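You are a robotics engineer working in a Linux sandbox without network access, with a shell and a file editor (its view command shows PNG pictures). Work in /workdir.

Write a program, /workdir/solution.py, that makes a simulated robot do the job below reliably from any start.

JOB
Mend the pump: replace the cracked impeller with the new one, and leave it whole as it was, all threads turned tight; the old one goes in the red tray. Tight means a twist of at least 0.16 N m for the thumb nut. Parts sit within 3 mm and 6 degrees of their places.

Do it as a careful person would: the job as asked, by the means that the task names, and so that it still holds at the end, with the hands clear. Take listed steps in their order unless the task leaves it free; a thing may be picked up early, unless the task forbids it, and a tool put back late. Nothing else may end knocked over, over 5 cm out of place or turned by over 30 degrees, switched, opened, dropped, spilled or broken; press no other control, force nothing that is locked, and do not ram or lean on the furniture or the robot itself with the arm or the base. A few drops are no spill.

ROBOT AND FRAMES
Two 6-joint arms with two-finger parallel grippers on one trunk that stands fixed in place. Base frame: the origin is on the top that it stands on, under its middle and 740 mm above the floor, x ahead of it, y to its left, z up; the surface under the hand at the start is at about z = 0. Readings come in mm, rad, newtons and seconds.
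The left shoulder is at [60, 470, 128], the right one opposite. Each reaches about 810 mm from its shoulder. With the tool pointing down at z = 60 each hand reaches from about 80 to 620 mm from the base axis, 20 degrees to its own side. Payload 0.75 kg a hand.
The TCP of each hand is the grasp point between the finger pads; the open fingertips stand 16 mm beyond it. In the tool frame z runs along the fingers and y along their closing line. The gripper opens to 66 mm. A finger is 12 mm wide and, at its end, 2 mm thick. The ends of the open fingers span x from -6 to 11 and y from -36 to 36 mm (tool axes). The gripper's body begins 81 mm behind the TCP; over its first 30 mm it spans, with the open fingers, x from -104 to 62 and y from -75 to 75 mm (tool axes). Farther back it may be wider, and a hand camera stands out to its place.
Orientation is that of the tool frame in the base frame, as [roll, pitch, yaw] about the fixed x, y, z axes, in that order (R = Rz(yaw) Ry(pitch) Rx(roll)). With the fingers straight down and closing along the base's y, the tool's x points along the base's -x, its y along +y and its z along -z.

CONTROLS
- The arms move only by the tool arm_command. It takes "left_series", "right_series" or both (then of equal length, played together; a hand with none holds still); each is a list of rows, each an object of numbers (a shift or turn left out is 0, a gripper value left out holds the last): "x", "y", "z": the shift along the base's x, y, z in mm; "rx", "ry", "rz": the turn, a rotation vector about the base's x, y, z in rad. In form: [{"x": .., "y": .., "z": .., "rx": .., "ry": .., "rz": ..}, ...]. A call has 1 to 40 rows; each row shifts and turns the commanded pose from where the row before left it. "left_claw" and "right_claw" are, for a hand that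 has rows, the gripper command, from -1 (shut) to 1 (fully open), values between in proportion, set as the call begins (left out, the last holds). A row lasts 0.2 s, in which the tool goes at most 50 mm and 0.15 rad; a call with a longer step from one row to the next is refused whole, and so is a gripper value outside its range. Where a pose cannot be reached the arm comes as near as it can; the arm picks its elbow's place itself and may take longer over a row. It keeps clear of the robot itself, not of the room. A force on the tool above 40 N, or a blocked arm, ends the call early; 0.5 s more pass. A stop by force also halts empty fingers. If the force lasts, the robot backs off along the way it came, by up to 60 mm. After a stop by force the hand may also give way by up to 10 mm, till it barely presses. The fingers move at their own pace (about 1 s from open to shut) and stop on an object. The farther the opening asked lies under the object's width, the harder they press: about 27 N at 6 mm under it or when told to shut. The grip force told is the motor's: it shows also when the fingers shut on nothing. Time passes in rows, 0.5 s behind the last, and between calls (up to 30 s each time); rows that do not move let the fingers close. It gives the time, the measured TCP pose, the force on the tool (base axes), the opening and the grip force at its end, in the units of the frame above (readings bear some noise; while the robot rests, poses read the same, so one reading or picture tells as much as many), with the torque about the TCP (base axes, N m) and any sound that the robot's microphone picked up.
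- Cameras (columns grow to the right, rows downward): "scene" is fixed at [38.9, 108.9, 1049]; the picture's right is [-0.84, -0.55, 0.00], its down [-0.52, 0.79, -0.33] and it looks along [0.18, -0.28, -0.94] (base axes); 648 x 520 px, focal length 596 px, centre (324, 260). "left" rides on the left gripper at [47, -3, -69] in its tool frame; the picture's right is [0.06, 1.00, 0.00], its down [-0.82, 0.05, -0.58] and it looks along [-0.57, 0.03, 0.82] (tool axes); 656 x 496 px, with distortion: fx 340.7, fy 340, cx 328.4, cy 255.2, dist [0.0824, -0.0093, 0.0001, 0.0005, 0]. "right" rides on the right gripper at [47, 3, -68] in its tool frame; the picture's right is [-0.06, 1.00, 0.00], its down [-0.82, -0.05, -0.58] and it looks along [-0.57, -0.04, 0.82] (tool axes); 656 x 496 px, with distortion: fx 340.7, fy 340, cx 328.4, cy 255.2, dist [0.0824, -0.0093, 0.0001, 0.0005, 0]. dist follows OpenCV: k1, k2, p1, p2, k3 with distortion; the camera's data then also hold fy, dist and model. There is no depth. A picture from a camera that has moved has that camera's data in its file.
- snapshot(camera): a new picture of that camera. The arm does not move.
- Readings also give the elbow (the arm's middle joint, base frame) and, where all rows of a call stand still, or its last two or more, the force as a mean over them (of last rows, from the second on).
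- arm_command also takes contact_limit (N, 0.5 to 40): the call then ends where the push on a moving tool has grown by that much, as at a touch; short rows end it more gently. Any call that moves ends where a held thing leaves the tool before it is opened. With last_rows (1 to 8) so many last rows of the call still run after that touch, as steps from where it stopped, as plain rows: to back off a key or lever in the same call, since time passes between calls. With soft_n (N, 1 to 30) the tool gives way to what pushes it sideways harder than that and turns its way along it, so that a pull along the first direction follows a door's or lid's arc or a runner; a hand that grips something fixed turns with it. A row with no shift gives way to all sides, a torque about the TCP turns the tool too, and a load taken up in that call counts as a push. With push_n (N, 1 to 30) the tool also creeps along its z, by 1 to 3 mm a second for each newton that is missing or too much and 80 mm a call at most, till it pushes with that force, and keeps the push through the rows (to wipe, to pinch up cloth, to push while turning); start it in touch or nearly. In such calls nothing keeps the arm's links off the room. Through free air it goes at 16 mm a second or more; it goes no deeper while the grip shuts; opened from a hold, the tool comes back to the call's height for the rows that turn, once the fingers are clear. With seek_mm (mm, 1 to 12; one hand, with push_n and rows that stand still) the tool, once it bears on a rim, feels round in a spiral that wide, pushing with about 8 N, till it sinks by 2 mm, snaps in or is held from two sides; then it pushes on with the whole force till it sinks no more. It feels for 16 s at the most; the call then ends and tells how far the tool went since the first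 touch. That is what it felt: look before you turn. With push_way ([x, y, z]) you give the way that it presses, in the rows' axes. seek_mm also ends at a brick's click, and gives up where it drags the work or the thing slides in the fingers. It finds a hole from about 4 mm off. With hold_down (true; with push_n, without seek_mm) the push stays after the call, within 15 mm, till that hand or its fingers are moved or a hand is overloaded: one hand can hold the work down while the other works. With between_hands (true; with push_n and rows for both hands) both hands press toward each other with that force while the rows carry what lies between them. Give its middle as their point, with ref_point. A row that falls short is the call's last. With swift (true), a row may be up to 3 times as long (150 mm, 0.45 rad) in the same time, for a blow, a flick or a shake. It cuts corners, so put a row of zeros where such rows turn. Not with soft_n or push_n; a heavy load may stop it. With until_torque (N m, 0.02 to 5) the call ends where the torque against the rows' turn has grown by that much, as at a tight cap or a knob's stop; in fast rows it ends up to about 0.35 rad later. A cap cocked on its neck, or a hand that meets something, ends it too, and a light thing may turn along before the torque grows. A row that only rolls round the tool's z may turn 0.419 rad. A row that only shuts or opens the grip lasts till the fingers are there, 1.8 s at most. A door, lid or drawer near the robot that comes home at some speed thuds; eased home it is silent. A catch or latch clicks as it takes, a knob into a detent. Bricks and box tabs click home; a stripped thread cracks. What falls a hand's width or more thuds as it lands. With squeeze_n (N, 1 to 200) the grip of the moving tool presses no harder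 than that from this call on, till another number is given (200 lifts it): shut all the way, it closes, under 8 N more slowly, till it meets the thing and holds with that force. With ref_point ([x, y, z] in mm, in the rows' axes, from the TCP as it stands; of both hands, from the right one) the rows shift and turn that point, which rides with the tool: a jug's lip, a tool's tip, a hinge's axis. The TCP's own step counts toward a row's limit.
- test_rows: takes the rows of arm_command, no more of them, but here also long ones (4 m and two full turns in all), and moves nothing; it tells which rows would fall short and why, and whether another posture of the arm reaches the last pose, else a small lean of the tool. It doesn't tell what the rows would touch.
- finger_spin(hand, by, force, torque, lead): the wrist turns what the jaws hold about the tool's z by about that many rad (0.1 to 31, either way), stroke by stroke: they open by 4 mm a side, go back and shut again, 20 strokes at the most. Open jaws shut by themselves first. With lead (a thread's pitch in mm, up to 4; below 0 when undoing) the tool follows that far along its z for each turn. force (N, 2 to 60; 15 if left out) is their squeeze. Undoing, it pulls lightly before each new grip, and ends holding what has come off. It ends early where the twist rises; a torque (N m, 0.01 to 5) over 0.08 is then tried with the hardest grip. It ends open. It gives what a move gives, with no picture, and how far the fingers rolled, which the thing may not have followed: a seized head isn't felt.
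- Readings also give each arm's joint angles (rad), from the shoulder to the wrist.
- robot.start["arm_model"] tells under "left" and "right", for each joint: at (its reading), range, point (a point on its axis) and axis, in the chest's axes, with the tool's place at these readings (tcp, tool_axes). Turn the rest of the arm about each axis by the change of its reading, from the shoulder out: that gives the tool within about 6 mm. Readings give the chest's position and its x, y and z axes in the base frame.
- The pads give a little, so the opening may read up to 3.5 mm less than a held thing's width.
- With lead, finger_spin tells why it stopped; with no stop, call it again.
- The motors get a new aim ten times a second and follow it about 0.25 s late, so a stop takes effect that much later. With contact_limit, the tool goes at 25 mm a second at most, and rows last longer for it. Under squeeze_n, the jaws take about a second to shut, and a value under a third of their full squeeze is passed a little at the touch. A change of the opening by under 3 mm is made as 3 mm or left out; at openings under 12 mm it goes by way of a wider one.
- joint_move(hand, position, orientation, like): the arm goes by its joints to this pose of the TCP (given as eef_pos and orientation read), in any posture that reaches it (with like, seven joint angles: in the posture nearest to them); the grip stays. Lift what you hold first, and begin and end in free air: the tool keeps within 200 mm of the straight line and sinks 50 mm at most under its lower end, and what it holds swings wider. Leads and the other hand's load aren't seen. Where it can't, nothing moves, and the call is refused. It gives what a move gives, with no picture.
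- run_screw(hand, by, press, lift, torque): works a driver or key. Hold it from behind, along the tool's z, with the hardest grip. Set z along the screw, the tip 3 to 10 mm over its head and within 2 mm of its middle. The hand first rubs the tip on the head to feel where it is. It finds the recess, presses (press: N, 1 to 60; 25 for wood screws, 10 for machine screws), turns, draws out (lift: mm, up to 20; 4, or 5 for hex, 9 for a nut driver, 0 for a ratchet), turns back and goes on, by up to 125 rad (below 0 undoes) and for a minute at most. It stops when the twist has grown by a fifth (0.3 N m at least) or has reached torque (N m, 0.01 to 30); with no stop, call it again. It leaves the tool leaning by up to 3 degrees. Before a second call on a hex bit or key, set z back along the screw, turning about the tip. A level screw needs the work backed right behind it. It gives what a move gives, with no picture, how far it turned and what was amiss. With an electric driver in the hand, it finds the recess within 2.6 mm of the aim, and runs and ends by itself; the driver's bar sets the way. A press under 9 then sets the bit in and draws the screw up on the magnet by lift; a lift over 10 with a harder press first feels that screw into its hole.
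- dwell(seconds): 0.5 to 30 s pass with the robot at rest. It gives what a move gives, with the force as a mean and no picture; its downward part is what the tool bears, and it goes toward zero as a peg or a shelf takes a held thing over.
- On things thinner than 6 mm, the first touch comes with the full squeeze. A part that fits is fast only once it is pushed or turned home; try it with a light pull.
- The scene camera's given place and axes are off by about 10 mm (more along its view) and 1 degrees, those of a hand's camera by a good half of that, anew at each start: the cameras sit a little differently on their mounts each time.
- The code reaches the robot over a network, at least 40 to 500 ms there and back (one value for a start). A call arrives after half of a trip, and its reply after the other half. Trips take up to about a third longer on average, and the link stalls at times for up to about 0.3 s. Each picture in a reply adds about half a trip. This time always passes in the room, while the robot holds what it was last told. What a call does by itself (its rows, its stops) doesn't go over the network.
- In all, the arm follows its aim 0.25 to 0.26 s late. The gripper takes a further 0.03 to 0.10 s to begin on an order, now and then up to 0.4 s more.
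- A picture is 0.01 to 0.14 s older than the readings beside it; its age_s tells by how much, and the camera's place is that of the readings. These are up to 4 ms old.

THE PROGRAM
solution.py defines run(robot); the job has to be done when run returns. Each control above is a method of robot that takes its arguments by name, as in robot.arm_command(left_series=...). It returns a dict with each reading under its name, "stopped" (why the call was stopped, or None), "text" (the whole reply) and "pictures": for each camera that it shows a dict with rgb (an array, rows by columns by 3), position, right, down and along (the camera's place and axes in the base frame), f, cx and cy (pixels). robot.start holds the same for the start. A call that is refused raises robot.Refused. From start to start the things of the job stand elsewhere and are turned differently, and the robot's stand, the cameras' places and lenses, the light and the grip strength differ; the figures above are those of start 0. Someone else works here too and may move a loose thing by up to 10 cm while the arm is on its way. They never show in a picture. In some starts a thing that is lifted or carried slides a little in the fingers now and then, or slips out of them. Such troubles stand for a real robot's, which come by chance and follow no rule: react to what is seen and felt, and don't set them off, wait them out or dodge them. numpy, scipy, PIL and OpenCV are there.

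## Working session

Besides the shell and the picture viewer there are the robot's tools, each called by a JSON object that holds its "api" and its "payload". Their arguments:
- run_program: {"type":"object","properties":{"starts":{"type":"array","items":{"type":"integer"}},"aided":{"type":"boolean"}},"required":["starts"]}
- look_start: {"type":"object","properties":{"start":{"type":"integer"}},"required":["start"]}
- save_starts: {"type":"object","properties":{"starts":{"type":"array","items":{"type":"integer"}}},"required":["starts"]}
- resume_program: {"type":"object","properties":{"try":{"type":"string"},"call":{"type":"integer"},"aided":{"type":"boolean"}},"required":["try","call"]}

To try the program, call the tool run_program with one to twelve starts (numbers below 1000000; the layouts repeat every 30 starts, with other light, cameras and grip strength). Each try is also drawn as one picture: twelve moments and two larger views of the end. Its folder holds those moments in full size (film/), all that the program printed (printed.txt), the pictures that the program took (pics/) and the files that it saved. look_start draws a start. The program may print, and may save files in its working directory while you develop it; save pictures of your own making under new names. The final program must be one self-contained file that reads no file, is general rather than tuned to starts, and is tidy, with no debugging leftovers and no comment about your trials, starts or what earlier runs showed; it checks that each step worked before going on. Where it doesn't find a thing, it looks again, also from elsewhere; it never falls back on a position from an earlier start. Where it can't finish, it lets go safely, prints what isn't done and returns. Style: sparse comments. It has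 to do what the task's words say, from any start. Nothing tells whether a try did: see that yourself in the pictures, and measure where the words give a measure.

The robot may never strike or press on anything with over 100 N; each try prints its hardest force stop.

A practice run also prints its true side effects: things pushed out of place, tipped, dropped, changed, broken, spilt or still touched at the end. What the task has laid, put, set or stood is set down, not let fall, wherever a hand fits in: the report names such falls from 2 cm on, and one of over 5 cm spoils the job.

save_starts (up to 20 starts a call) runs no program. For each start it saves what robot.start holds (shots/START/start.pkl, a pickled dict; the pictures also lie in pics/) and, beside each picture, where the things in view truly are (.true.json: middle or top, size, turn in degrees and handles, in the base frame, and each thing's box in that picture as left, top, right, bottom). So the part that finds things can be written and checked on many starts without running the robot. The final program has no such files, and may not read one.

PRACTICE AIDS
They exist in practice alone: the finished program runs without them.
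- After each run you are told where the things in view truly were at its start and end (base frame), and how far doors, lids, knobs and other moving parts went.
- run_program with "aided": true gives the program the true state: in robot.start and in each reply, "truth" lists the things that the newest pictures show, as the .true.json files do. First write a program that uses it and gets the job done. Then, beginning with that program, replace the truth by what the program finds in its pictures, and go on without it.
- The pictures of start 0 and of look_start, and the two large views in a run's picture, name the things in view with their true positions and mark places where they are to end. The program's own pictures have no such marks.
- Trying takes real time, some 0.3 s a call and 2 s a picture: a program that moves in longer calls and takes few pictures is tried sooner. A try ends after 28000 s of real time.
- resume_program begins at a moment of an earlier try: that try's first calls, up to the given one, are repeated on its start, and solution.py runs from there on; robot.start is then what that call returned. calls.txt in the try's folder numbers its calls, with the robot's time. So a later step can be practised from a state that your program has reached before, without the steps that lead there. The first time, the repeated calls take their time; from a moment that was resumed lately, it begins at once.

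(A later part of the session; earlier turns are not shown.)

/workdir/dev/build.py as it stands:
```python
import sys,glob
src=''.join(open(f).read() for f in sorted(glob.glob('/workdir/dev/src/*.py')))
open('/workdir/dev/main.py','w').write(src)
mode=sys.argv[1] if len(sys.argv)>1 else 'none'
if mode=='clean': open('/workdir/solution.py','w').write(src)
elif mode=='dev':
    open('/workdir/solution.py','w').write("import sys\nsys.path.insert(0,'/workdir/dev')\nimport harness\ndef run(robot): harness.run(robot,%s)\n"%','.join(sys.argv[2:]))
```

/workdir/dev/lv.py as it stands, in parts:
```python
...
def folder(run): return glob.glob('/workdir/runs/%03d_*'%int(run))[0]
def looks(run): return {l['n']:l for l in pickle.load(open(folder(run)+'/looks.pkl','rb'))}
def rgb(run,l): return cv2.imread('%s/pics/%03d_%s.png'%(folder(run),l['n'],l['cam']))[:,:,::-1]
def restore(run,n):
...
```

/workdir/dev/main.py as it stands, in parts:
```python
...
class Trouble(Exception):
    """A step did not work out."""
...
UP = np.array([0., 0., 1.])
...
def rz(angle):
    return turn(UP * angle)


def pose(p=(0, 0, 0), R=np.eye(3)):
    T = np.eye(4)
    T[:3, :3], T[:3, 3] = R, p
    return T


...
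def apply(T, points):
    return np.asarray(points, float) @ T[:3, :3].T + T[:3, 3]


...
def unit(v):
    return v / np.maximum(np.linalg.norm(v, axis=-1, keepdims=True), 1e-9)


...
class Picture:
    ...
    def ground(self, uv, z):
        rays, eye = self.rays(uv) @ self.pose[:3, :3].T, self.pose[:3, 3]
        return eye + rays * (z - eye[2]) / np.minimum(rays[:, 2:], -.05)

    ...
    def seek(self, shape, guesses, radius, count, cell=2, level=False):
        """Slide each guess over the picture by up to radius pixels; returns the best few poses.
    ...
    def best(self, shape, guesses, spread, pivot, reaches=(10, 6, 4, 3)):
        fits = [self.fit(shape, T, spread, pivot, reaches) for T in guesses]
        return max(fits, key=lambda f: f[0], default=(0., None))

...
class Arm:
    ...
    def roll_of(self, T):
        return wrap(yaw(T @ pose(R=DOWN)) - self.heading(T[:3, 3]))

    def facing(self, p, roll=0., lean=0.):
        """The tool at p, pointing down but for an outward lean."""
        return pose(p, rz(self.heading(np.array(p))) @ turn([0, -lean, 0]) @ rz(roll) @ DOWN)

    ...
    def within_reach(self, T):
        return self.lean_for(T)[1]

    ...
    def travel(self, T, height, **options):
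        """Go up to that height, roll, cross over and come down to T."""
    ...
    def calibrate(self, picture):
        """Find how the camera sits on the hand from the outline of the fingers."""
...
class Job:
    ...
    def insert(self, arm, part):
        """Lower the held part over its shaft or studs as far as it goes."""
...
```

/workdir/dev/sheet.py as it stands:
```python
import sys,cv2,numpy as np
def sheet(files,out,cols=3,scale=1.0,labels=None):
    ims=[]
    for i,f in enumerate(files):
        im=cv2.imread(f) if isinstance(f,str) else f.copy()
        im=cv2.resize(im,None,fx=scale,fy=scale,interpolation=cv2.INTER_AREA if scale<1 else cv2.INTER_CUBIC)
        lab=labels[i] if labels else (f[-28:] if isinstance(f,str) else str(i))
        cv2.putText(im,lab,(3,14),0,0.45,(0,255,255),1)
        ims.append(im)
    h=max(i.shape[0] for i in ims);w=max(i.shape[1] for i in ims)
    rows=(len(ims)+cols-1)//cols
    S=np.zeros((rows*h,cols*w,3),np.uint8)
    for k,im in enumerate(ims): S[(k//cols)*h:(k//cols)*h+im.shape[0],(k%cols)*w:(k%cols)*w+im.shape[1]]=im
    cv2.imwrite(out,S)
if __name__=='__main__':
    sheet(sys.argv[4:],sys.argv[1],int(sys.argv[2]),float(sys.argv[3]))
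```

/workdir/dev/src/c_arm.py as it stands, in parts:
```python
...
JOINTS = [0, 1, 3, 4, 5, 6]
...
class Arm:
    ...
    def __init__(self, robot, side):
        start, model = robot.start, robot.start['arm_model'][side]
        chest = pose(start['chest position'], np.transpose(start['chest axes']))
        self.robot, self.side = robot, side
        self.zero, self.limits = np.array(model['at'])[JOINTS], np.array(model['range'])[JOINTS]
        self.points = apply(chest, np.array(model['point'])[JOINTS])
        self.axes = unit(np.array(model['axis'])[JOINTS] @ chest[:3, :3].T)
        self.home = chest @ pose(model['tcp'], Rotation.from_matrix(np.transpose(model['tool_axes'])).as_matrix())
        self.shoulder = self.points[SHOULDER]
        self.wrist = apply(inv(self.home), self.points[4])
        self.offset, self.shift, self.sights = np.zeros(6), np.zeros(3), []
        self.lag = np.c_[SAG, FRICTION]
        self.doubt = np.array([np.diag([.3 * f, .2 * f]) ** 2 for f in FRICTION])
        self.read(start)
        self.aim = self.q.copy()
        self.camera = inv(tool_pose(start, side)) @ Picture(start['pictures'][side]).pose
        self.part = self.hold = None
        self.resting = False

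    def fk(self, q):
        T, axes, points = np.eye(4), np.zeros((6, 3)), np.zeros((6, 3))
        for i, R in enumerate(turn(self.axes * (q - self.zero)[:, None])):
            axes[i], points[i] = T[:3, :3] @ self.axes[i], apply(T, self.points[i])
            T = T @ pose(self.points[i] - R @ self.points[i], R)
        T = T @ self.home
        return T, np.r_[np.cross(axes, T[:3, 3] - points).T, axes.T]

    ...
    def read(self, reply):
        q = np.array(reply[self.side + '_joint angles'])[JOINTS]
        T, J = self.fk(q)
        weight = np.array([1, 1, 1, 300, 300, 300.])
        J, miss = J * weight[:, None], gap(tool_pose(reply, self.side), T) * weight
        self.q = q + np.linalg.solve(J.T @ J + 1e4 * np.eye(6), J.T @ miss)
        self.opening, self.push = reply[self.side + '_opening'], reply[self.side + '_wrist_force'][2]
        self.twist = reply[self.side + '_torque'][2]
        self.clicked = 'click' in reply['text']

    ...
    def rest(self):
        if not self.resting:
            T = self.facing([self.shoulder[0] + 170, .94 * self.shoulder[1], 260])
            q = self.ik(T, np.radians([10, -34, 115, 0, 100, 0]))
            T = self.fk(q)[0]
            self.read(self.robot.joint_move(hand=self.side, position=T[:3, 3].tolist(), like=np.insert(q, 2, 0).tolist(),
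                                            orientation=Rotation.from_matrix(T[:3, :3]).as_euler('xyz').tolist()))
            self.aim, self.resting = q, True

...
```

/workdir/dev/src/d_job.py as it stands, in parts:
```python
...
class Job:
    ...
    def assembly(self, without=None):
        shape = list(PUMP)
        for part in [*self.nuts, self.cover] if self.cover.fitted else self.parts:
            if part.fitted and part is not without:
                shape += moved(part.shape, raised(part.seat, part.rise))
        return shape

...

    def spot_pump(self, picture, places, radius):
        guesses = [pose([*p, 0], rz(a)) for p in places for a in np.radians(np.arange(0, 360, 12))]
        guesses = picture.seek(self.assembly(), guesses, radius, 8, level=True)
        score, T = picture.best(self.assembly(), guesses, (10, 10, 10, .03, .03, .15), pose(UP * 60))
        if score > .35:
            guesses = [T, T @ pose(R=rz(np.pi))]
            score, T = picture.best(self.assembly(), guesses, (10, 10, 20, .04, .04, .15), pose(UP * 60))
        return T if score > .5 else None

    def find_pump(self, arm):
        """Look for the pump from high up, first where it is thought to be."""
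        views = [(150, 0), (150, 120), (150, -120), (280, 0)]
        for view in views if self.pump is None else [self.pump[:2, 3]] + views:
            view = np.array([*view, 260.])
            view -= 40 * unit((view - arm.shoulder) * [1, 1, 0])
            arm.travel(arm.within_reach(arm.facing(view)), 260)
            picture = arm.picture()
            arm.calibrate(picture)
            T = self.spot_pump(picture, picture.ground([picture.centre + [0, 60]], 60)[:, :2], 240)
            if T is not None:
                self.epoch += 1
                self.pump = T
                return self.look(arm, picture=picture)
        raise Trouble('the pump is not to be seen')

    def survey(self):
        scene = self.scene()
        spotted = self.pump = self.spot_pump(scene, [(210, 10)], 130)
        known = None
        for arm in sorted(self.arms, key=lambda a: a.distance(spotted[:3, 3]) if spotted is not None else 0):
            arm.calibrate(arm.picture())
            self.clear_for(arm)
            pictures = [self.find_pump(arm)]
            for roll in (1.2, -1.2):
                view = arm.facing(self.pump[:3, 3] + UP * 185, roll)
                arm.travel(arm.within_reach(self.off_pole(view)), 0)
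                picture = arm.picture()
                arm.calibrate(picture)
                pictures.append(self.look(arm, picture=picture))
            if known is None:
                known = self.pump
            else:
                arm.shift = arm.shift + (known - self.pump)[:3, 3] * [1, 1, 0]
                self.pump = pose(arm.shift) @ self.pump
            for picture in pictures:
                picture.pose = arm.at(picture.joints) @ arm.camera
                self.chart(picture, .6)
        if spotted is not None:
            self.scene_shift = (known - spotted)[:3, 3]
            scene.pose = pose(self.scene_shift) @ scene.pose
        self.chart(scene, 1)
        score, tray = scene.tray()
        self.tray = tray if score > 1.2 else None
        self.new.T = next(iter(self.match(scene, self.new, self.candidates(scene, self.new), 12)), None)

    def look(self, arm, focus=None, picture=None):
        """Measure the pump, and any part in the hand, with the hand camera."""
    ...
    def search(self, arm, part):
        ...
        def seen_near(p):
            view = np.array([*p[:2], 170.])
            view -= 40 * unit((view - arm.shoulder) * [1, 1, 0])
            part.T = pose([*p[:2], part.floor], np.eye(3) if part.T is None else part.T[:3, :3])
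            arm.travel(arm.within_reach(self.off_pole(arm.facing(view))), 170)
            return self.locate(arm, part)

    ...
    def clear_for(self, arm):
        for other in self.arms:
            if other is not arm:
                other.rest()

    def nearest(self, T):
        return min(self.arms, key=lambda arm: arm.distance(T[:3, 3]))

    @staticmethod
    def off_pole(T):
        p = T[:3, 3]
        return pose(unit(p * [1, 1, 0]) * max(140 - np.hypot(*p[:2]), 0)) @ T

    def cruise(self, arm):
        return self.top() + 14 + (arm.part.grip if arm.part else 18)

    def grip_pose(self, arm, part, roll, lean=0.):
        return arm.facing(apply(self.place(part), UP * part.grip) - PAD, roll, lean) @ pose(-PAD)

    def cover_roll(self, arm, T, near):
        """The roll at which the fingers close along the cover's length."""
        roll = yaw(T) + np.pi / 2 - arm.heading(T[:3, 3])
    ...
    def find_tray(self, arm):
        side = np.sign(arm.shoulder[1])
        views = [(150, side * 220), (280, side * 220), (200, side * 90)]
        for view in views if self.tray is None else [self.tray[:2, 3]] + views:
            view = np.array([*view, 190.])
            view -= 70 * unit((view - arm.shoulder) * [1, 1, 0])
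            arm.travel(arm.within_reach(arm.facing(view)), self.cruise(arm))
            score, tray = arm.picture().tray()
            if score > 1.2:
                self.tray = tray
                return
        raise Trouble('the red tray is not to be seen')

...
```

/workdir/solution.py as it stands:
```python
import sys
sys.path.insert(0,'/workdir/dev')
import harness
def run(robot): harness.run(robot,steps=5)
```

```bash
cd /workdir && python dev/lv.py 16 3 .8 6 8 10 14 16 18; python - <<'E'
import sys;sys.path.insert(0,'/workdir/dev')
from lv import *
job=pickle.load(open(folder(16)+'/state18.pkl','rb')); a=job.arms[1]
print(np.degrees(a.q),a.roll_of(a.at()))
T=a.within_reach(a.facing(job.pump[:3,3]+UP*185,-1.2)); print(a.roll_of(T))
E
```

```text
[ 75.4  35.4  46.7  -0.7  89.5 -69. ] 1.2036391367399784
-1.2[ WARN:0@0.228] global loadsave.cpp:275 findDecoder imread_('/workdir/runs/016_start3/pics/006_left.png'): can't open/read file: check file path/integrity
Traceback (most recent call last):
  File "/workdir/dev/lv.py", line 21, in <module>
    im=cv2.resize(np.ascontiguousarray(rgb(run,L[n])[:,:,::-1]),None,fx=scale,fy=scale,interpolation=cv2.INTER_AREA if scale<1 else cv2.INTER_CUBIC)
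                                       ~~~^^^^^^^^^^
  File "/workdir/dev/lv.py", line 6, in rgb
    def rgb(run,l): return cv2.imread('%s/pics/%03d_%s.png'%(folder(run),l['n'],l['cam']))[:,:,::-1]
                           ~~~~~~~~~~~~~~~~~~~~~~~~~~~~~~~~~~~~~~~~~~~~~~~~~~~~~~~~~~~~~~~^^^^^^^^^^
TypeError: 'NoneType' object is not subscriptable
```

View /workdir/dev/a.png

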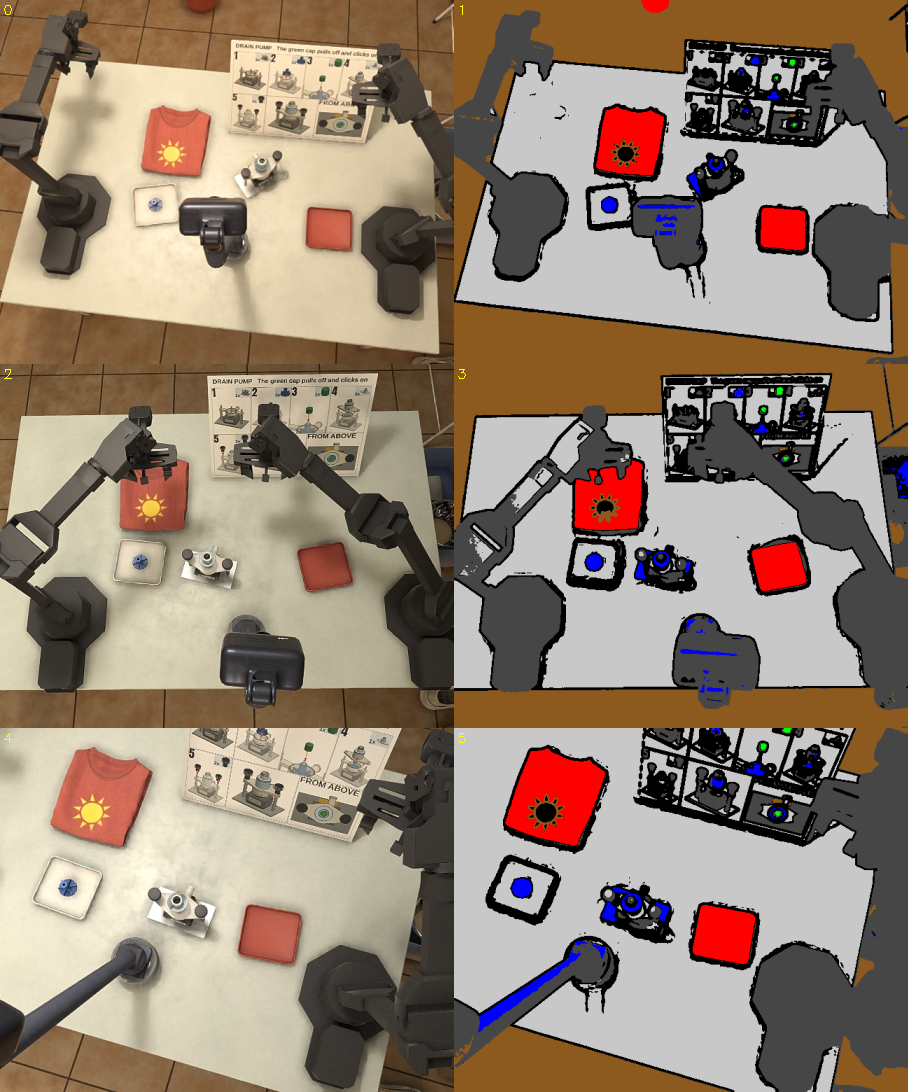

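```bash
cd /workdir && ls runs/016_start3/pics | tr '\n' ' '; cat runs/016_start3/calls.txt | tr '\n' ';'; ls runs/013_start3/pics | head -8 | tr '\n' ' '; python - <<'E'
p='/workdir/dev/src/c_arm.py'; s=open(p).read()
s=s.replace('''        self.zero, self.limits = np.array(model['at'])[JOINTS], np.array(model['range'])[JOINTS]
        self.points = apply(chest, np.array(model['point'])[JOINTS])
        self.axes = unit(np.array(model['axis'])[JOINTS] @ chest[:3, :3].T)
''','''        self.signs = np.r_[np.ones(5), -np.sign(np.dot(model['axis'][-1], model['tool_axes'][2]))]
        self.zero, self.limits = np.array(model['at'])[JOINTS] * self.signs, np.array(model['range'])[JOINTS]
        self.points = apply(chest, np.array(model['point'])[JOINTS])
        self.axes = unit(np.array(model['axis'])[JOINTS] @ chest[:3, :3].T) * self.signs[:, None]
''')
s=s.replace("q = np.array(reply[self.side + '_joint angles'])[JOINTS]","q = np.array(reply[self.side + '_joint angles'])[JOINTS] * self.signs")
s=s.replace('''            T = self.fk(q)[0]
            self.read(self.robot.joint_move(hand=self.side, position=T[:3, 3].tolist(), like=np.insert(q, 2, 0).tolist(),
''','''            T, like = self.fk(q)[0], np.insert(q * self.signs, 2, 0)
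            self.read(self.robot.joint_move(hand=self.side, position=T[:3, 3].tolist(), like=like.tolist(),
''')
open(p,'w').write(s)
E
```

```text
000_left.json 000_left.png 000_right.json 000_right.png 000_scene.json 000_scene.png 003_scene.json 003_scene.png 004_left.json 004_left.png 007_left.json 007_left.png 009_left.json 009_left.png 012_left.json 012_left.png 013_right.json 013_right.png 017_right.json 017_right.png 019_right.json 019_right.png 022_right.json 022_right.png 1 1.9 s joint_move;2 4.1 s joint_move;3 4.4 s snapshot;4 5.4 s snapshot;5 10.1 s arm_command;6 10.5 s snapshot;7 14.5 s arm_command;8 15.0 s snapshot;9 18.8 s arm_command;10 19.1 s snapshot;11 20.1 s snapshot;12 22.6 s joint_move;13 28.1 s arm_command;14 28.5 s snapshot;15 31.6 s arm_command;16 32.0 s snapshot;17 41.0 s arm_command;18 41.4 s snapshot;028_left.json 028_left.png 030_left.json 030_left.png 039_left.json 039_left.png 043_left.json 043_left.png 
```

```bash
cd /workdir && python - <<'E'
p='/workdir/dev/lv.py'; s=open(p).read()
s=s.replace('''def looks(run): return {l['n']:l for l in pickle.load(open(folder(run)+'/looks.pkl','rb'))}
def rgb(run,l): return cv2.imread('%s/pics/%03d_%s.png'%(folder(run),l['n'],l['cam']))[:,:,::-1]''','''import functools,os
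@functools.cache
def looks(run):
    L=pickle.load(open(folder(run)+'/looks.pkl','rb')); F=sorted(glob.glob(folder(run)+'/pics/*.png'),key=lambda f:int(os.path.basename(f).split('_')[0]))[-len(L):]
    for l,f in zip(L,F): l['file']=f; assert l['cam'] in f
    return {l['n']:l for l in L}
def rgb(run,l): return cv2.imread(l['file'])[:,:,::-1]''')
open(p,'w').write(s)
E
python dev/lv.py 16 3 .8 6 8 10 14 16 18
```

```text
(no output)
```

View /workdir/dev/a.png

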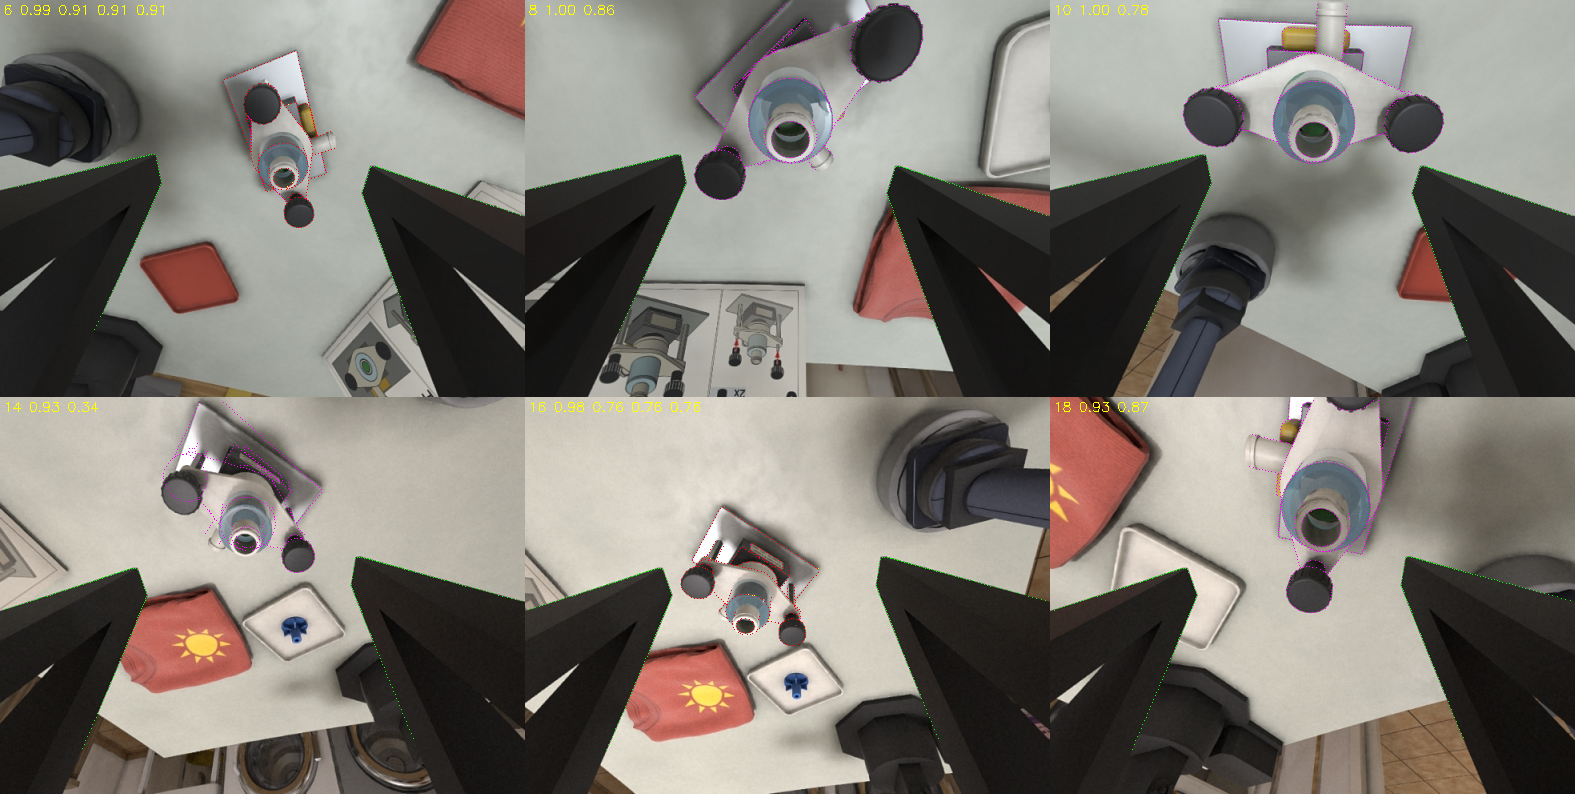

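```bash
cd /workdir && python - <<'E'
p='/workdir/dev/src/d_job.py'; s=open(p).read()
a=s.index("    def spot_pump(self"); b=s.index("    def survey(self")
s=s[:a]+'''    def spot_pump(self, picture, places, radius):
        shape = self.assembly()
        for place in places:
            guesses = [pose([*place[:2], 0], rz(a)) for a in np.radians(np.arange(0, 360, 12))]
            guesses = picture.seek(shape, guesses, radius, 8, level=True)
            score, T = picture.best(shape, guesses, (10, 10, 10, .03, .03, .15), pose(UP * 60))
            if score > .35:
                score, T = picture.best(shape, [T, T @ pose(R=rz(np.pi))], (10, 10, 20, .04, .04, .15), pose(UP * 60))
            if score > .6:
                return T

    def view(self, arm, p, height, roll=0.):
        """Take the hand camera to where it has a good view of p on the table."""
        T = arm.facing([*p[:2], height], roll) @ pose([.2 * height, 0, 0])
        T = pose(unit(T[:3, 3] * [1, 1, 0]) * max(140 - np.hypot(*T[:2, 3]), 0)) @ T
        arm.travel(arm.within_reach(T), min(height, self.cruise(arm)))

    def find_pump(self, arm):
        """Look for the pump from high up, first where it is thought to be."""
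        known = [] if self.pump is None else [self.pump[:3, 3]]
        for place in known + [(200, 0), (170, 140), (170, -140), (320, 0)]:
            self.view(arm, place, 250)
            picture = arm.picture()
            arm.calibrate(picture)
            around = picture.ground([(u, v) for v in (130, 270) for u in (330, 170, 490)], 60)
            T = self.spot_pump(picture, [place, *around], 110)
            if T is not None:
                self.epoch += 1
                self.pump = T
                return self.look(arm, picture=picture)
        raise Trouble('the pump is not to be seen')

'''+s[b:]
s=s.replace('''                view = arm.facing(self.pump[:3, 3] + UP * 185, roll)
                arm.travel(arm.within_reach(self.off_pole(view)), 0)
''','''                self.view(arm, self.pump[:3, 3], 180, roll)
''')
s=s.replace('''            view = np.array([*p[:2], 170.])
            view -= 40 * unit((view - arm.shoulder) * [1, 1, 0])
''','')
s=s.replace("            arm.travel(arm.within_reach(self.off_pole(arm.facing(view))), 170)\n","            self.view(arm, p, 170)\n")
s=s.replace('''    @staticmethod
    def off_pole(T):
        p = T[:3, 3]
        return pose(unit(p * [1, 1, 0]) * max(140 - np.hypot(*p[:2]), 0)) @ T

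''','')
s=s.replace('''            view = np.array([*view, 190.])
            view -= 70 * unit((view - arm.shoulder) * [1, 1, 0])
            arm.travel(arm.within_reach(arm.facing(view)), self.cruise(arm))
''','''            self.view(arm, view, 170)
''')
s=s.replace("self.spot_pump(scene, [(210, 10)], 130)","self.spot_pump(scene, [(210, 10), (210, 150), (210, -150)], 130)")
open(p,'w').write(s)
E
python dev/build.py dev steps=5
```

```text
(no output)
```

{"api": "run_program", "payload": {"starts": [3], "aided": true}}

```text
start 3: the program ran to its end; ended at 410 s after 195 calls; force stops 0; side effects: pump old impeller is still touched; picture: runs/017_start3/film.png
truly, at the start (base frame, mm): drain pump middle [207.0, 58.0, 49.0], turned -49.0 degrees; new impeller middle [206.0, 281.0, 20.0], turned -162.0 degrees; pump cover middle [203.0, 55.0, 100.0], turned -49.0 degrees; shaft cap middle [203.0, 55.0, 96.0], turned -49.0 degrees; thumb nut middle [169.0, 94.0, 93.0], turned -49.0 degrees; thumb nut middle [237.0, 15.0, 93.0], turned -49.0 degrees; red tray top [169.0, -221.0, 4.0], turned -51.0 degrees; pump leaflet middle [555.0, -123.0, 133.0], turned -89.0 degrees; small red t-shirt middle [396.0, 254.0, 11.0], its own corners (two of the hem, then the upper outer ends) [[505.0, 281.0, 12.0], [505.0, 207.0, 8.0], [426.0, 188.0, 9.0], [424.0, 319.0, 11.0]], the middle of its top edge [508.0, 259.0, 8.0], 27% lying open; spares tray middle [206.0, 281.0, 7.0], turned -72.0 degrees; red tray middle [169.0, -221.0, 7.0], turned -51.0 degrees
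truly, at the end (base frame, mm): drain pump middle [207.0, 59.0, 49.0], turned -49.0 degrees; new impeller middle [206.0, 281.0, 20.0], turned -162.0 degrees; pump cover middle [297.0, 434.0, 28.0], turned 12.0 degrees; shaft cap middle [80.0, 216.0, 7.0], turned -64.0 degrees; thumb nut middle [100.0, 168.0, 16.0], turned -179.0 degrees; thumb nut middle [353.0, 75.0, 16.0], turned 97.0 degrees; cracked impeller middle [198.0, -117.0, 148.0], turned -54.0 degrees; red tray middle [169.0, -221.0, 7.0], turned -51.0 degrees; spares tray middle [206.0, 281.0, 7.0], turned -72.0 degrees; small red t-shirt middle [396.0, 254.0, 11.0], its own corners (two of the hem, then the upper outer ends) [[505.0, 281.0, 12.0], [505.0, 207.0, 8.0], [426.0, 188.0, 9.0], [424.0, 319.0, 11.0]], the middle of its top edge [508.0, 259.0, 8.0], 27% lying open; pump leaflet middle [555.0, -123.0, 133.0], turned -89.0 degrees
shaft_c[202,55,109]/-49/0
167  360    look l sc 0.79 [193.2  55.5  -0.7] yaw -50.3 tilt 0.5 tcp [193.3  54.2 120.1] drain_p[207,59,49]/-49/0
167  360   spot [ 72. 216.]
167  360   set_down
168  365    travel [ 72.  216.   40.9] err [-0.4 -0.3 -1.2  0.3  0.4  0. ] push 2.0
169  365    check_hold sc 1.00 hold [-0.2 -0.  19.2] tilt 0.2 op 13.6 shaft_c[80,217,30]/-64/1
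170  367    move [ 72.  216.2  27.2] err [-0.1  0.3 -0.   0.3  0.   0. ] push 1.7
171  369    move [ 72.  216.2  18.2] err [ 0.1  0.4 -0.5 -0.2  0.   0. ] push 5.2
171  369   release
173  372    move [ 72.1 216.   53.6] err [-0.2  1.7 -2.3  0.4 -0.   0.1] push -3.1
174  372    match shaft cap [ 72.8 215.7  -1.5] yaw -65 sc 0.98 share 0.85 shaft_c[80,216,7]/-64/0
174  372 == discard cracked impeller
175  376   approach
176  382    travel [193.5  53.8 136.8] err [ 1.5  0.2  1.   0.2 -0.2 -0. ] push -2.1
177  382    look r sc 0.81 [193.9  48.6  -0.1] yaw -47.9 tilt 0.3 tcp [191.8  53.9 135.8] drain_p[207,59,49]/-49/0
177  382    measure cracked impeller sc 0.62 1.51 believed 0.00 cracked[203,56,73]/-49/0
178  384    move [193.4  48.1 117.2] err [-2.2 -0.8  3.2  0.3 -0.1 -0. ] push 0.1
179  386    move [193.4  48.1  93.2] err [-1.9  0.6 -0.4 -0.1 -0.   0.1] push -0.1
180  386    look r sc 0.74 [193.7  48.3   0.1] yaw -47.9 tilt 0.1 tcp [194.9  46.4  93.7] drain_p[207,59,49]/-49/0
180  386    measure cracked impeller sc 0.79 1.38 believed 0.91 cracked[203,56,73]/-49/0
183  390    settle 3 [-1.5  1.1  0.1 -0.1 -0.   0.1] -> [-0.7  0.7 -0.1 -0.4  0.3  0.2]
184  391   grip
185  392   lift
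186  395    move [193.5  46.5 138.9] err [-0.3 -0.4 -1.2 -0.3  0.1 -0.1] push -1.9
187  395    check_hold sc 0.94 hold [ 2.2 -0.  36.4] tilt -7.0 op 13.3 cracked[204,56,120]/-48/0
187  395    look r sc 0.78 [193.6  48.3  -0.5] yaw -48.0 tilt 0.4 tcp [193.5  47.1 140.2] drain_p[207,59,49]/-49/0
187  395   find_tray
188  400    travel [ 146.8 -263.3  170. ] err [ 2.4  1.2 -5.2 -1.3  0.3 -0.3] push 1.8
190  402    travel [ 138.5 -252.   170. ] err [-2.  -1.5 -1.8 -0.5  0.4  0.2] push -0.9
192  406    travel [ 257.5 -245.5  170. ] err [ 0.9 -1.2 -0.8 -0.1 -0.4  0.3] push -1.2
194  409    travel [ 188.2 -121.9  170. ] err [-1.7  1.   0.3  0.5  0.2 -0. ] push -0.7
Stopped: the red tray is not to be seen. Not done: discard the cracked impeller, fit the new impeller, fit the shaft cap, fit the cover, fit the thumb nut, fit the thumb nut, tighten the thumb nut, tighten the thumb nut
195  409 end; real 473 s, pictures 53 todo 8
```

```bash
cd /workdir; cut -c1-175 runs/017_start3/printed.txt | sed -n '20,215p'
```

```text
 16   33    look r sc 0.83 [196.4  53.1   0.4] yaw -47.5 tilt 0.3 tcp [228.5  33.4 176.4] drain_p[207,58,49]/-49/0
 17   38    travel [160.7  49.  180. ] err [ 2.8 -0.4  3.6  0.4 -0.6  0.1] push -2.5
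 18   38    calibrate right 1.00 [ 45.6   7.6 -59.2] [-34.6  -0.1  93.3] offset [-0.  -0.1 -0.2  0.7  1.3  1.1]
 18   38    look r sc 0.73 [198.7  57.3  -0. ] yaw -47.6 tilt 0.7 tcp [158.   53.2 175.9] drain_p[207,58,49]/-49/0
 18   38    match new impeller [198.8 274.    3.9] yaw -0 sc 0.94 share 0.96 new_imp[206,281,20]/-162/0
 18   38 == take off thumb nut
 19   41   unscrew
 19   41   approach
 20   48    travel [158.4  86.8 155.3] err [-0.8  0.6  0.4  0.3  0.4  0.3] push -0.6
 21   48    look l sc 0.86 [193.9  46.6   0.2] yaw -50.3 tilt 0.2 tcp [159.2  86.5 154.8] drain_p[207,58,49]/-49/0
 21   48    measure thumb nut sc 0.80 0.37 believed 0.00 thumb_n[169,94,93]/-49/0 thumb_n[237,15,93]/-49/0
 22   50    move [161.   86.6 135.5] err [ 0.1  0.6  1.1  0.  -0.3 -0.3] push 1.5
 23   52    move [161.   86.6 111.5] err [-1.   0.   0.5 -0.3  0.  -0.1] push 1.7
 24   52    look l sc 0.85 [194.1  46.1   0.4] yaw -50.4 tilt 0.1 tcp [161.9  87.2 110.9] drain_p[207,58,49]/-49/0
 24   52    measure thumb nut sc 0.69 0.1 believed 0.22 thumb_n[169,94,93]/-49/0 thumb_n[237,15,93]/-49/0
 26   55    settle 2 [-0.7 -1.   0.7 -0.3  0.1 -0. ] -> [-0.5 -0.6 -0.2  0.5  0.4  0. ]
 27   56   bear_down
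 29   59    lean_on 1.5 z 112.2 push 4.0 op 25.2
 30   61    lean_on 1.5 z 112.2 push 5.9 op 25.2
 31   62    lean_on 1.5 z 112.2 push 9.7 op 25.2
 32   63    lean_on 1.5 z 112.2 push 8.5 op 25.2
 33   64    lean_on 1.5 z 112.2 push 11.5 op 25.2
 34   66    lean_on 1.5 z 112.1 push 14.4 op 25.2
 35   68    roll -1.80 at -1.81 twist -0.06 push 15.1 op 25.2
 37   73    roll 2.80 at 2.79 twist -0.03 push 0.0 op 25.5
 38   77    roll -2.80 at -2.78 twist 0.00 push -0.3 op 35.4
 39   77    look l sc 0.85 [194.9  46.6   0.1] yaw -50.0 tilt 0.0 tcp [162.9  86.5 113. ] drain_p[207,58,49]/-49/0
 39   77    measure thumb nut sc 0.69 0.9 believed 0.88 thumb_n[169,94,94]/-85/0 thumb_n[237,15,93]/-49/0
 41   80    settle 2 [-1.6 -0.  -1.   0.4  0.6 -0.2] -> [-0.7 -0.4  0.2  0.2  0.4 -0.7]
 43   86    roll 2.80 at 2.78 twist -0.03 push 1.0 op 25.2
 44   90    roll -2.80 at -2.79 twist 0.02 push 0.5 op 35.4
 45   90    look l sc 0.85 [194.3  47.4  -0.2] yaw -50.0 tilt 0.2 tcp [162.3  87.  112.3] drain_p[207,58,49]/-49/0
 45   90    measure thumb nut sc 0.71 1.78 believed 1.78 thumb_n[169,94,95]/-127/0 thumb_n[237,15,93]/-49/0
 46   95    roll 2.80 at 2.78 twist -0.04 push 0.4 op 25.5
 47   99    roll -2.80 at -2.78 twist 0.02 push 0.7 op 35.4
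 48   99    look l sc 0.86 [193.6  46.7  -0. ] yaw -50.9 tilt 0.1 tcp [162.6  87.  113.3] drain_p[206,58,49]/-50/0
 48   99    measure thumb nut sc 0.73 2.77 believed 2.67 thumb_n[168,95,96]/-168/0 thumb_n[235,15,93]/-50/0
 51  103    settle 3 [-1.7  0.1  0.5  0.3  0.5 -0.2] -> [-0.6  0.3  0.4  0.3  0.5 -0.5]
 53  109    roll 2.80 at 2.79 twist -0.07 push 0.3 op 25.2
 54  113    roll -2.80 at -2.79 twist 0.03 push -1.3 op 35.4
 55  113    look l sc 0.85 [193.2  46.5  -0. ] yaw -51.2 tilt 0.1 tcp [162.   86.8 114.2] drain_p[206,58,49]/-50/0
 55  113    measure thumb nut sc 0.71 3.58 believed 3.61 thumb_n[168,95,97]/151/0 thumb_n[235,15,93]/-50/0
 56  118    roll 2.80 at 2.79 twist -0.06 push 1.8 op 25.5
 57  122    roll -2.80 at -2.79 twist -0.01 push -0.3 op 35.4
 58  122    look l sc 0.87 [193.   46.5  -0.1] yaw -51.2 tilt 0.2 tcp [162.5  85.9 114.8] drain_p[206,58,49]/-50/0
 58  122    measure thumb nut sc 0.74 4.51 believed 4.48 thumb_n[168,95,98]/112/0 thumb_n[235,15,93]/-50/0
 59  125    settle 1 [-1.8  1.2  0.6  0.6  0.5 -0.2] -> [-0.4 -0.6  0.6  0.1  0.4 -1.3]
 61  130    roll 2.80 at 2.78 twist -0.04 push 4.4 op 25.2
 62  134    roll -2.80 at -2.79 twist -0.01 push 0.5 op 35.4
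 63  134    look l sc 0.85 [193.4  46.4   0.1] yaw -51.2 tilt 0.1 tcp [161.3  87.1 116. ] drain_p[205,58,49]/-50/0
 63  134    measure thumb nut sc 0.74 5.33 believed 5.38 thumb_n[168,95,99]/71/0 thumb_n[235,15,93]/-50/0
 64  140    roll 2.80 at 2.79 twist 0.02 push 0.2 op 25.2
 65  144    roll -2.80 at -2.79 twist -0.01 push -0.5 op 35.4
 66  144    look l sc 0.84 [193.1  46.6  -0.1] yaw -51.4 tilt 0.2 tcp [161.8  86.9 117. ] drain_p[205,58,49]/-50/0
 66  144    measure thumb nut sc 0.73 6.11 believed 6.20 thumb_n[169,95,99]/31/0 thumb_n[235,15,93]/-50/0
 67  149    roll 2.80 at 2.79 twist 0.03 push -0.3 op 25.5
 67  149   lift
 68  150    move [160.7  86.8 131.6] err [-1.2  0.1 -0.2 -0.1 -0.1 -0.2] push -2.9
 69  150    check_hold sc 0.79 hold [-1.1  0.  33. ] tilt 0.0 op 25.5 thumb_n[169,95,115]/-9/0 thumb_n[235,15,93]/-50/0
 69  150    look l sc 0.89 [193.   46.3  -0.3] yaw -52.0 tilt 0.1 tcp [162.   86.6 131.9] drain_p[206,58,49]/-50/0
 69  150   spot [ 92. 160.]
 69  150   set_down
 70  157    travel [ 91.9 161.1  55. ] err [ 0.8 -0.1 -0.8  0.2  0.1 -0. ] push 2.1
 71  157    check_hold sc 0.71 hold [-1.   0.1 32.9] tilt 0.3 op 25.5 thumb_n[99,169,37]/-179/1 thumb_n[235,15,93]/-50/0
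 72  159    move [ 91.9 160.9  40.9] err [ 0.7 -0.4  1.6 -0.3 -0.1 -0.1] push 1.5
 73  160    move [ 91.9 160.9  31.9] err [ 0.1  0.6 -1.7  0.1 -0.  -0.2] push 14.8
 73  160   release
 75  164    move [ 92.9 160.3  67.8] err [-1.1  0.8 -2.5  0.2  0.2 -0.5] push -2.9
 76  164    match thumb nut [ 92.5 159.8   1.1] yaw 139 sc 0.80 share 1.00 thumb_n[100,168,16]/-179/0 thumb_n[235,15,93]/-50/0
 76  164 == take off thumb nut
 76  164   unscrew
 76  164   approach
 77  171    travel [225.2   5.3 155.7] err [-0.4 -0.2  1.9 -0.1 -0.3 -0.2] push -1.5
 78  171    look l sc 0.80 [190.9  54.9   0.2] yaw -51.1 tilt 0.6 tcp [223.9  10.6 155.5] drain_p[206,58,49]/-50/0
 78  171    measure thumb nut sc 0.75 0.09 believed 0.00 thumb_n[100,168,16]/-179/0 thumb_n[235,15,93]/-50/0
 79  173    move [224.6  13.9 134.7] err [-0.6  0.1  3.9 -0.2 -0.1  0.1] push 0.5
 80  175    move [224.6  13.9 110.7] err [-0.8  0.5  0.1  0.1  0.2  0.1] push 1.2
 81  175    look l sc 0.66 [192.3  53.2   0.8] yaw -51.4 tilt 0.2 tcp [225.7  13.1 110.4] drain_p[206,58,49]/-50/0
 81  175    measure thumb nut sc 0.68 -0.13 believed 0.05 thumb_n[100,168,16]/-179/0 thumb_n[235,15,93]/-50/0
 82  177   bear_down
 84  180    lean_on 1.5 z 109.1 push 1.7 op 25.5
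 85  181    lean_on 1.5 z 109.1 push 3.8 op 25.5
 86  182    lean_on 1.5 z 109.1 push 8.1 op 25.5
 87  184    lean_on 1.5 z 109.1 push 5.4 op 25.5
 88  185    lean_on 1.5 z 109.1 push 8.8 op 25.5
 89  186    lean_on 1.5 z 109.1 push 11.0 op 25.5
 90  189    roll -1.80 at -1.80 twist -0.10 push 10.5 op 25.5
 92  194    roll 2.80 at 2.79 twist -0.04 push 0.0 op 25.5
 93  198    roll -2.80 at -2.78 twist 0.01 push -0.7 op 35.4
 94  198    look l sc 0.67 [192.5  54.   -0.1] yaw -50.9 tilt 0.1 tcp [225.6  12.1 110.3] drain_p[206,58,49]/-50/0
 94  198    measure thumb nut sc 0.62 0.8 believed 0.68 thumb_n[100,168,16]/-179/0 thumb_n[235,15,94]/-88/0
 96  201    settle 2 [-0.1  1.5  1.2 -0.1  0.2  0.1] -> [ 1.  -0.1  1.5 -0.4  0.   1.5]
 98  206    roll 2.80 at 2.79 twist -0.04 push 2.1 op 25.2
 99  211    roll -2.80 at -2.79 twist 0.00 push 0.3 op 35.4
100  211    look l sc 0.70 [192.   54.1   0. ] yaw -50.5 tilt 0.3 tcp [225.2  12.8 111.5] drain_p[206,58,49]/-50/0
100  211    measure thumb nut sc 0.65 1.73 believed 1.64 thumb_n[100,168,16]/-179/0 thumb_n[235,15,95]/-128/0
101  216    roll 2.80 at 2.79 twist -0.01 push 3.9 op 25.2
102  220    roll -2.80 at -2.79 twist 0.03 push -0.4 op 35.4
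103  220    look l sc 0.68 [192.4  54.6  -0. ] yaw -50.5 tilt 0.2 tcp [225.4  13.  111.3] drain_p[206,59,49]/-50/0
103  220    measure thumb nut sc 0.62 2.7 believed 2.58 thumb_n[100,168,16]/-179/0 thumb_n[236,15,96]/-168/0
104  225    roll 2.80 at 2.79 twist -0.04 push 0.2 op 25.2
105  229    roll -2.80 at -2.78 twist -0.02 push 0.4 op 35.4
106  229    look l sc 0.68 [192.2  54.8   0.4] yaw -50.0 tilt 0.3 tcp [225.1  12.5 112. ] drain_p[206,59,49]/-50/0
106  229    measure thumb nut sc 0.61 3.47 believed 3.54 thumb_n[100,168,16]/-179/0 thumb_n[236,16,97]/151/0
110  235    settle 4 [0.8 2.  2.7 0.  0.2 0.2] -> [ 0.   0.7  1.9 -0.1  0.1  0.2]
112  240    roll 2.80 at 2.79 twist -0.03 push 0.6 op 25.2
113  244    roll -2.80 at -2.78 twist 0.02 push -1.1 op 35.4
114  244    look l sc 0.68 [192.3  54.5  -0. ] yaw -49.6 tilt 0.2 tcp [226.9  13.  113.4] drain_p[206,59,49]/-49/0
114  244    measure thumb nut sc 0.66 4.33 believed 4.38 thumb_n[100,168,16]/-179/0 thumb_n[236,16,98]/109/0
115  246    settle 1 [-0.6  1.5  1.7  0.2  0.2  0. ] -> [-0.4  0.1  1.5 -0.1  0.1 -0.2]
117  252    roll 2.80 at 2.79 twist 0.01 push 0.5 op 25.5
118  256    roll -2.80 at -2.78 twist 0.00 push -0.5 op 35.4
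119  256    look l sc 0.69 [192.8  53.5  -0.1] yaw -49.7 tilt 0.1 tcp [227.1  13.5 114.7] drain_p[206,59,49]/-49/0
119  256    measure thumb nut sc 0.69 5.31 believed 5.24 thumb_n[100,168,16]/-179/0 thumb_n[236,16,99]/69/0
120  261    roll 2.80 at 2.79 twist 0.01 push -0.2 op 25.2
121  265    roll -2.80 at -2.79 twist -0.02 push -0.3 op 35.4
122  265    look l sc 0.70 [192.8  54.9   0.2] yaw -49.6 tilt 0.3 tcp [226.7  13.9 116.1] drain_p[207,59,49]/-49/0
122  265    measure thumb nut sc 0.62 5.84 believed 6.17 thumb_n[100,168,16]/-179/0 thumb_n[236,16,99]/29/0
123  270    roll 2.80 at 2.79 twist 0.02 push 1.5 op 25.2
124  275    roll -2.80 at -2.78 twist 0.00 push 0.0 op 35.4
125  275    look l sc 0.68 [193.   54.9   0.2] yaw -49.7 tilt 0.4 tcp [227.4  13.9 116.1] drain_p[207,59,49]/-49/0
125  275    measure thumb nut sc 0.70 5.81 believed 6.20 thumb_n[100,168,16]/-179/0 thumb_n[237,16,99]/-10/0
126  280    roll 2.80 at 2.79 twist 0.00 push 1.6 op 25.5
127  284    roll -2.80 at -2.79 twist 0.01 push 0.2 op 35.4
128  284    look l sc 0.68 [193.   54.7   0.2] yaw -49.5 tilt 0.4 tcp [227.1  13.5 116. ] drain_p[207,59,49]/-49/0
128  284    measure thumb nut sc 0.67 5.84 believed 6.20 thumb_n[100,168,16]/-179/0 thumb_n[237,16,99]/-51/0
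129  289    roll 2.80 at 2.79 twist 0.03 push 1.0 op 25.2
130  293    roll -2.80 at -2.78 twist -0.03 push 0.2 op 35.4
131  293    look l sc 0.69 [193.   54.4   0.1] yaw -49.8 tilt 0.2 tcp [226.6  13.3 115.2] drain_p[207,59,49]/-49/0
131  293    measure thumb nut sc 0.65 6.01 believed 6.20 thumb_n[100,168,16]/-179/0 thumb_n[236,16,99]/-91/0
132  298    roll 2.80 at 2.79 twist 0.02 push -0.1 op 25.5
132  298   lift
133  300    move [226.9  14.2 130.4] err [-0.3 -0.3  3.1 -0.3  0.  -0.5] push -1.8
134  300    check_hold sc 0.77 hold [-0.7  0.  31.2] tilt 0.0 op 25.5 thumb_n[100,168,16]/-179/0 thumb_n[237,16,112]/-117/0
134  300    look l sc 0.81 [193.   56.   -0.1] yaw -50.3 tilt 0.7 tcp [227.2  14.5 127.4] drain_p[207,59,49]/-49/0
134  300   spot [344.  72.]
134  300   set_down
135  307    travel [343.6  72.6  53.2] err [-0.2 -0.   0.6 -0.1 -0.1 -0.1] push 0.7
136  307    check_hold sc 0.69 hold [-0.7 -0.  31.3] tilt -0.1 op 25.5 thumb_n[100,168,16]/-179/0 thumb_n[354,75,37]/97/0
137  309    move [343.5  72.6  39.3] err [-1.5 -0.1 -0.6 -0.3 -0.   0.1] push 2.3
138  310    move [343.5  72.6  30.3] err [ 0.1  0.3 -0.5 -0.3 -0.1 -0.3] push 0.0
139  312    dip 2.5 z 30.5 push 9.9 op 25.5
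139  312   release
141  315    move [343.5  73.4  65.3] err [ 0.3 -0.4  3.2 -0.3 -0.2 -0. ] push -2.7
142  315    match thumb nut [343.9  72.6  -0.5] yaw 164 sc 0.67 share 1.00 thumb_n[100,168,16]/-179/0 thumb_n[353,75,16]/97/0
142  315 == take off cover
142  315   approach
143  320    travel [193.8  54.7 173.9] err [-0.9 -0.2 -0.3  0.2 -0.2 -0.4] push 0.8
144  320    look l sc 0.78 [193.2  54.2  -0.4] yaw -50.2 tilt 0.1 tcp [194.5  55.6 174.2] drain_p[207,59,49]/-49/0
144  320    measure cover sc 0.84 -0.06 believed 0.00 pump_co[202,55,100]/-49/0
145  323    move [193.2  54.5 152.5] err [-0.7 -0.7 -0.9  0.1  0.5  0.1] push 1.9
146  325    move [193.2  54.5 128.5] err [ 0.2 -0.3 -0.2  0.3  0.1  0.1] push 1.9
147  325    look l sc 0.74 [193.   54.1   0.4] yaw -50.2 tilt 0.3 tcp [192.9  54.9 128.7] drain_p[207,59,49]/-49/0
147  325    measure cover sc 0.74 -0.19 believed -0.03 pump_co[202,55,100]/-49/0
148  326   grip
149  328   lift
150  331    move [193.   55.1 154.8] err [-0.1 -0.4  0.8  0.   0.1 -0.1] push -3.4
151  331    check_hold sc 0.84 hold [-0.3 -0.1 56.3] tilt -0.0 op 20.9 pump_co[202,56,126]/-49/0
151  331    look l sc 0.81 [193.4  54.5  -2.3] yaw -50.1 tilt 0.2 tcp [193.2  55.6 154.1] drain_p[207,59,49]/-49/0
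151  331   spot [288. 432.]
151  331   set_down
152  337    travel [287.9 432.4  78.3] err [-1.   0.9 -0.6  0.   0.6 -0.2] push 1.7
153  337    check_hold sc 0.81 hold [-0.3 -0.1 56.2] tilt -0.0 op 20.9 pump_co[298,433,51]/12/1
154  339    move [287.9 432.3  64.2] err [ 0.1  0.2 -0.8  0.   0.1 -0.3] push 1.8
155  341    move [287.9 432.3  55.2] err [-0.4  0.1 -0.2 -0.   0.1 -0.3] push 6.3
155  341   release
157  344    move [288.  432.8  90.5] err [-1.   0.4 -2.4  0.2  0.6  0. ] push -3.0
158  344    match cover [288.8 432.   -1.7] yaw 11 sc 0.93 share 0.22 pump_co[297,434,28]/12/0
158  344 == take off shaft cap
158  344   approach
159  351    travel [193.6  54.7 150.7] err [-0.2 -1.   2.7 -0.7 -0.3 -0.1] push -2.1
160  351    look l sc 0.88 [193.9  55.1  -0.2] yaw -50.2 tilt 0.2 tcp [193.8  55.7 148. ] drain_p[207,59,49]/-49/0
160  351    measure shaft cap sc 0.85 0.18 believed 0.00 shaft_c[203,55,96]/-49/0
161  353    move [194.   54.7 131.9] err [-0.8 -0.6  0.9 -0.2  0.2  0.3] push 2.5
162  355    move [194.   54.7 107.9] err [ 1.4  0.9  0.   0.1 -0.1 -0. ] push 1.4
163  355    look l sc 0.82 [194.2  54.7   0.2] yaw -50.2 tilt 0.5 tcp [192.6  53.8 107.8] drain_p[207,59,49]/-49/0
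163  355    measure shaft cap sc 0.98 -0.55 believed 0.11 shaft_c[203,55,96]/-49/0
164  357   grip
165  359   lift
166  360    move [193.5  54.3 122.3] err [ 0.3  0.1  2.2 -0.4 -0.2  0. ] push -2.1
167  360    check_hold sc 1.00 hold [ 0.  -0.  18.9] tilt 0.1 op 13.6 shaft_c[202,55,109]/-49/0
167  360    look l sc 0.79 [193.2  55.5  -0.7] yaw -50.3 tilt 0.5 tcp [193.3  54.2 120.1] drain_p[207,59,49]/-49/0
167  360   spot [ 72. 216.]
167  360   set_down
168  365    travel [ 72.  216.   40.9] err [-0.4 -0.3 -1.2  0.3  0.4  0. ] push 2.0
169  365    check_hold sc 1.00 hold [-0.2 -0.  19.2] tilt 0.2 op 13.6 shaft_c[80,217,30]/-64/1
170  367    move [ 72.  216.2  27.2] err [-0.1  0.3 -0.   0.3  0.   0. ] push 1.7
171  369    move [ 72.  216.2  18.2] err [ 0.1  0.4 -0.5 -0.2  0.   0. ] push 5.2
171  369   release
173  372    move [ 72.1 216.   53.6] err [-0.2  1.7 -2.3  0.4 -0.   0.1] push -3.1
174  372    match shaft cap [ 72.8 215.7  -1.5] yaw -65 sc 0.98 share 0.85 shaft_c[80,216,7]/-64/0
174  372 == discard cracked impeller
175  376   approach
176  382    travel [193.5  53.8 136.8] err [ 1.5  0.2  1.   0.2 -0.2 -0. ] push -2.1
177  382    look r sc 0.81 [193.9  48.6  -0.1] yaw -47.9 tilt 0.3 tcp [191.8  53.9 135.8] drain_p[207,59,49]/-49/0
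177  382    measure cracked impeller sc 0.62 1.51 believed 0.00 cracked[203,56,73]/-49/0
```

```bash
cd /workdir && python dev/lv.py 17 3 .8 177 180 187 189 191 193
```

```text
(no output)
```

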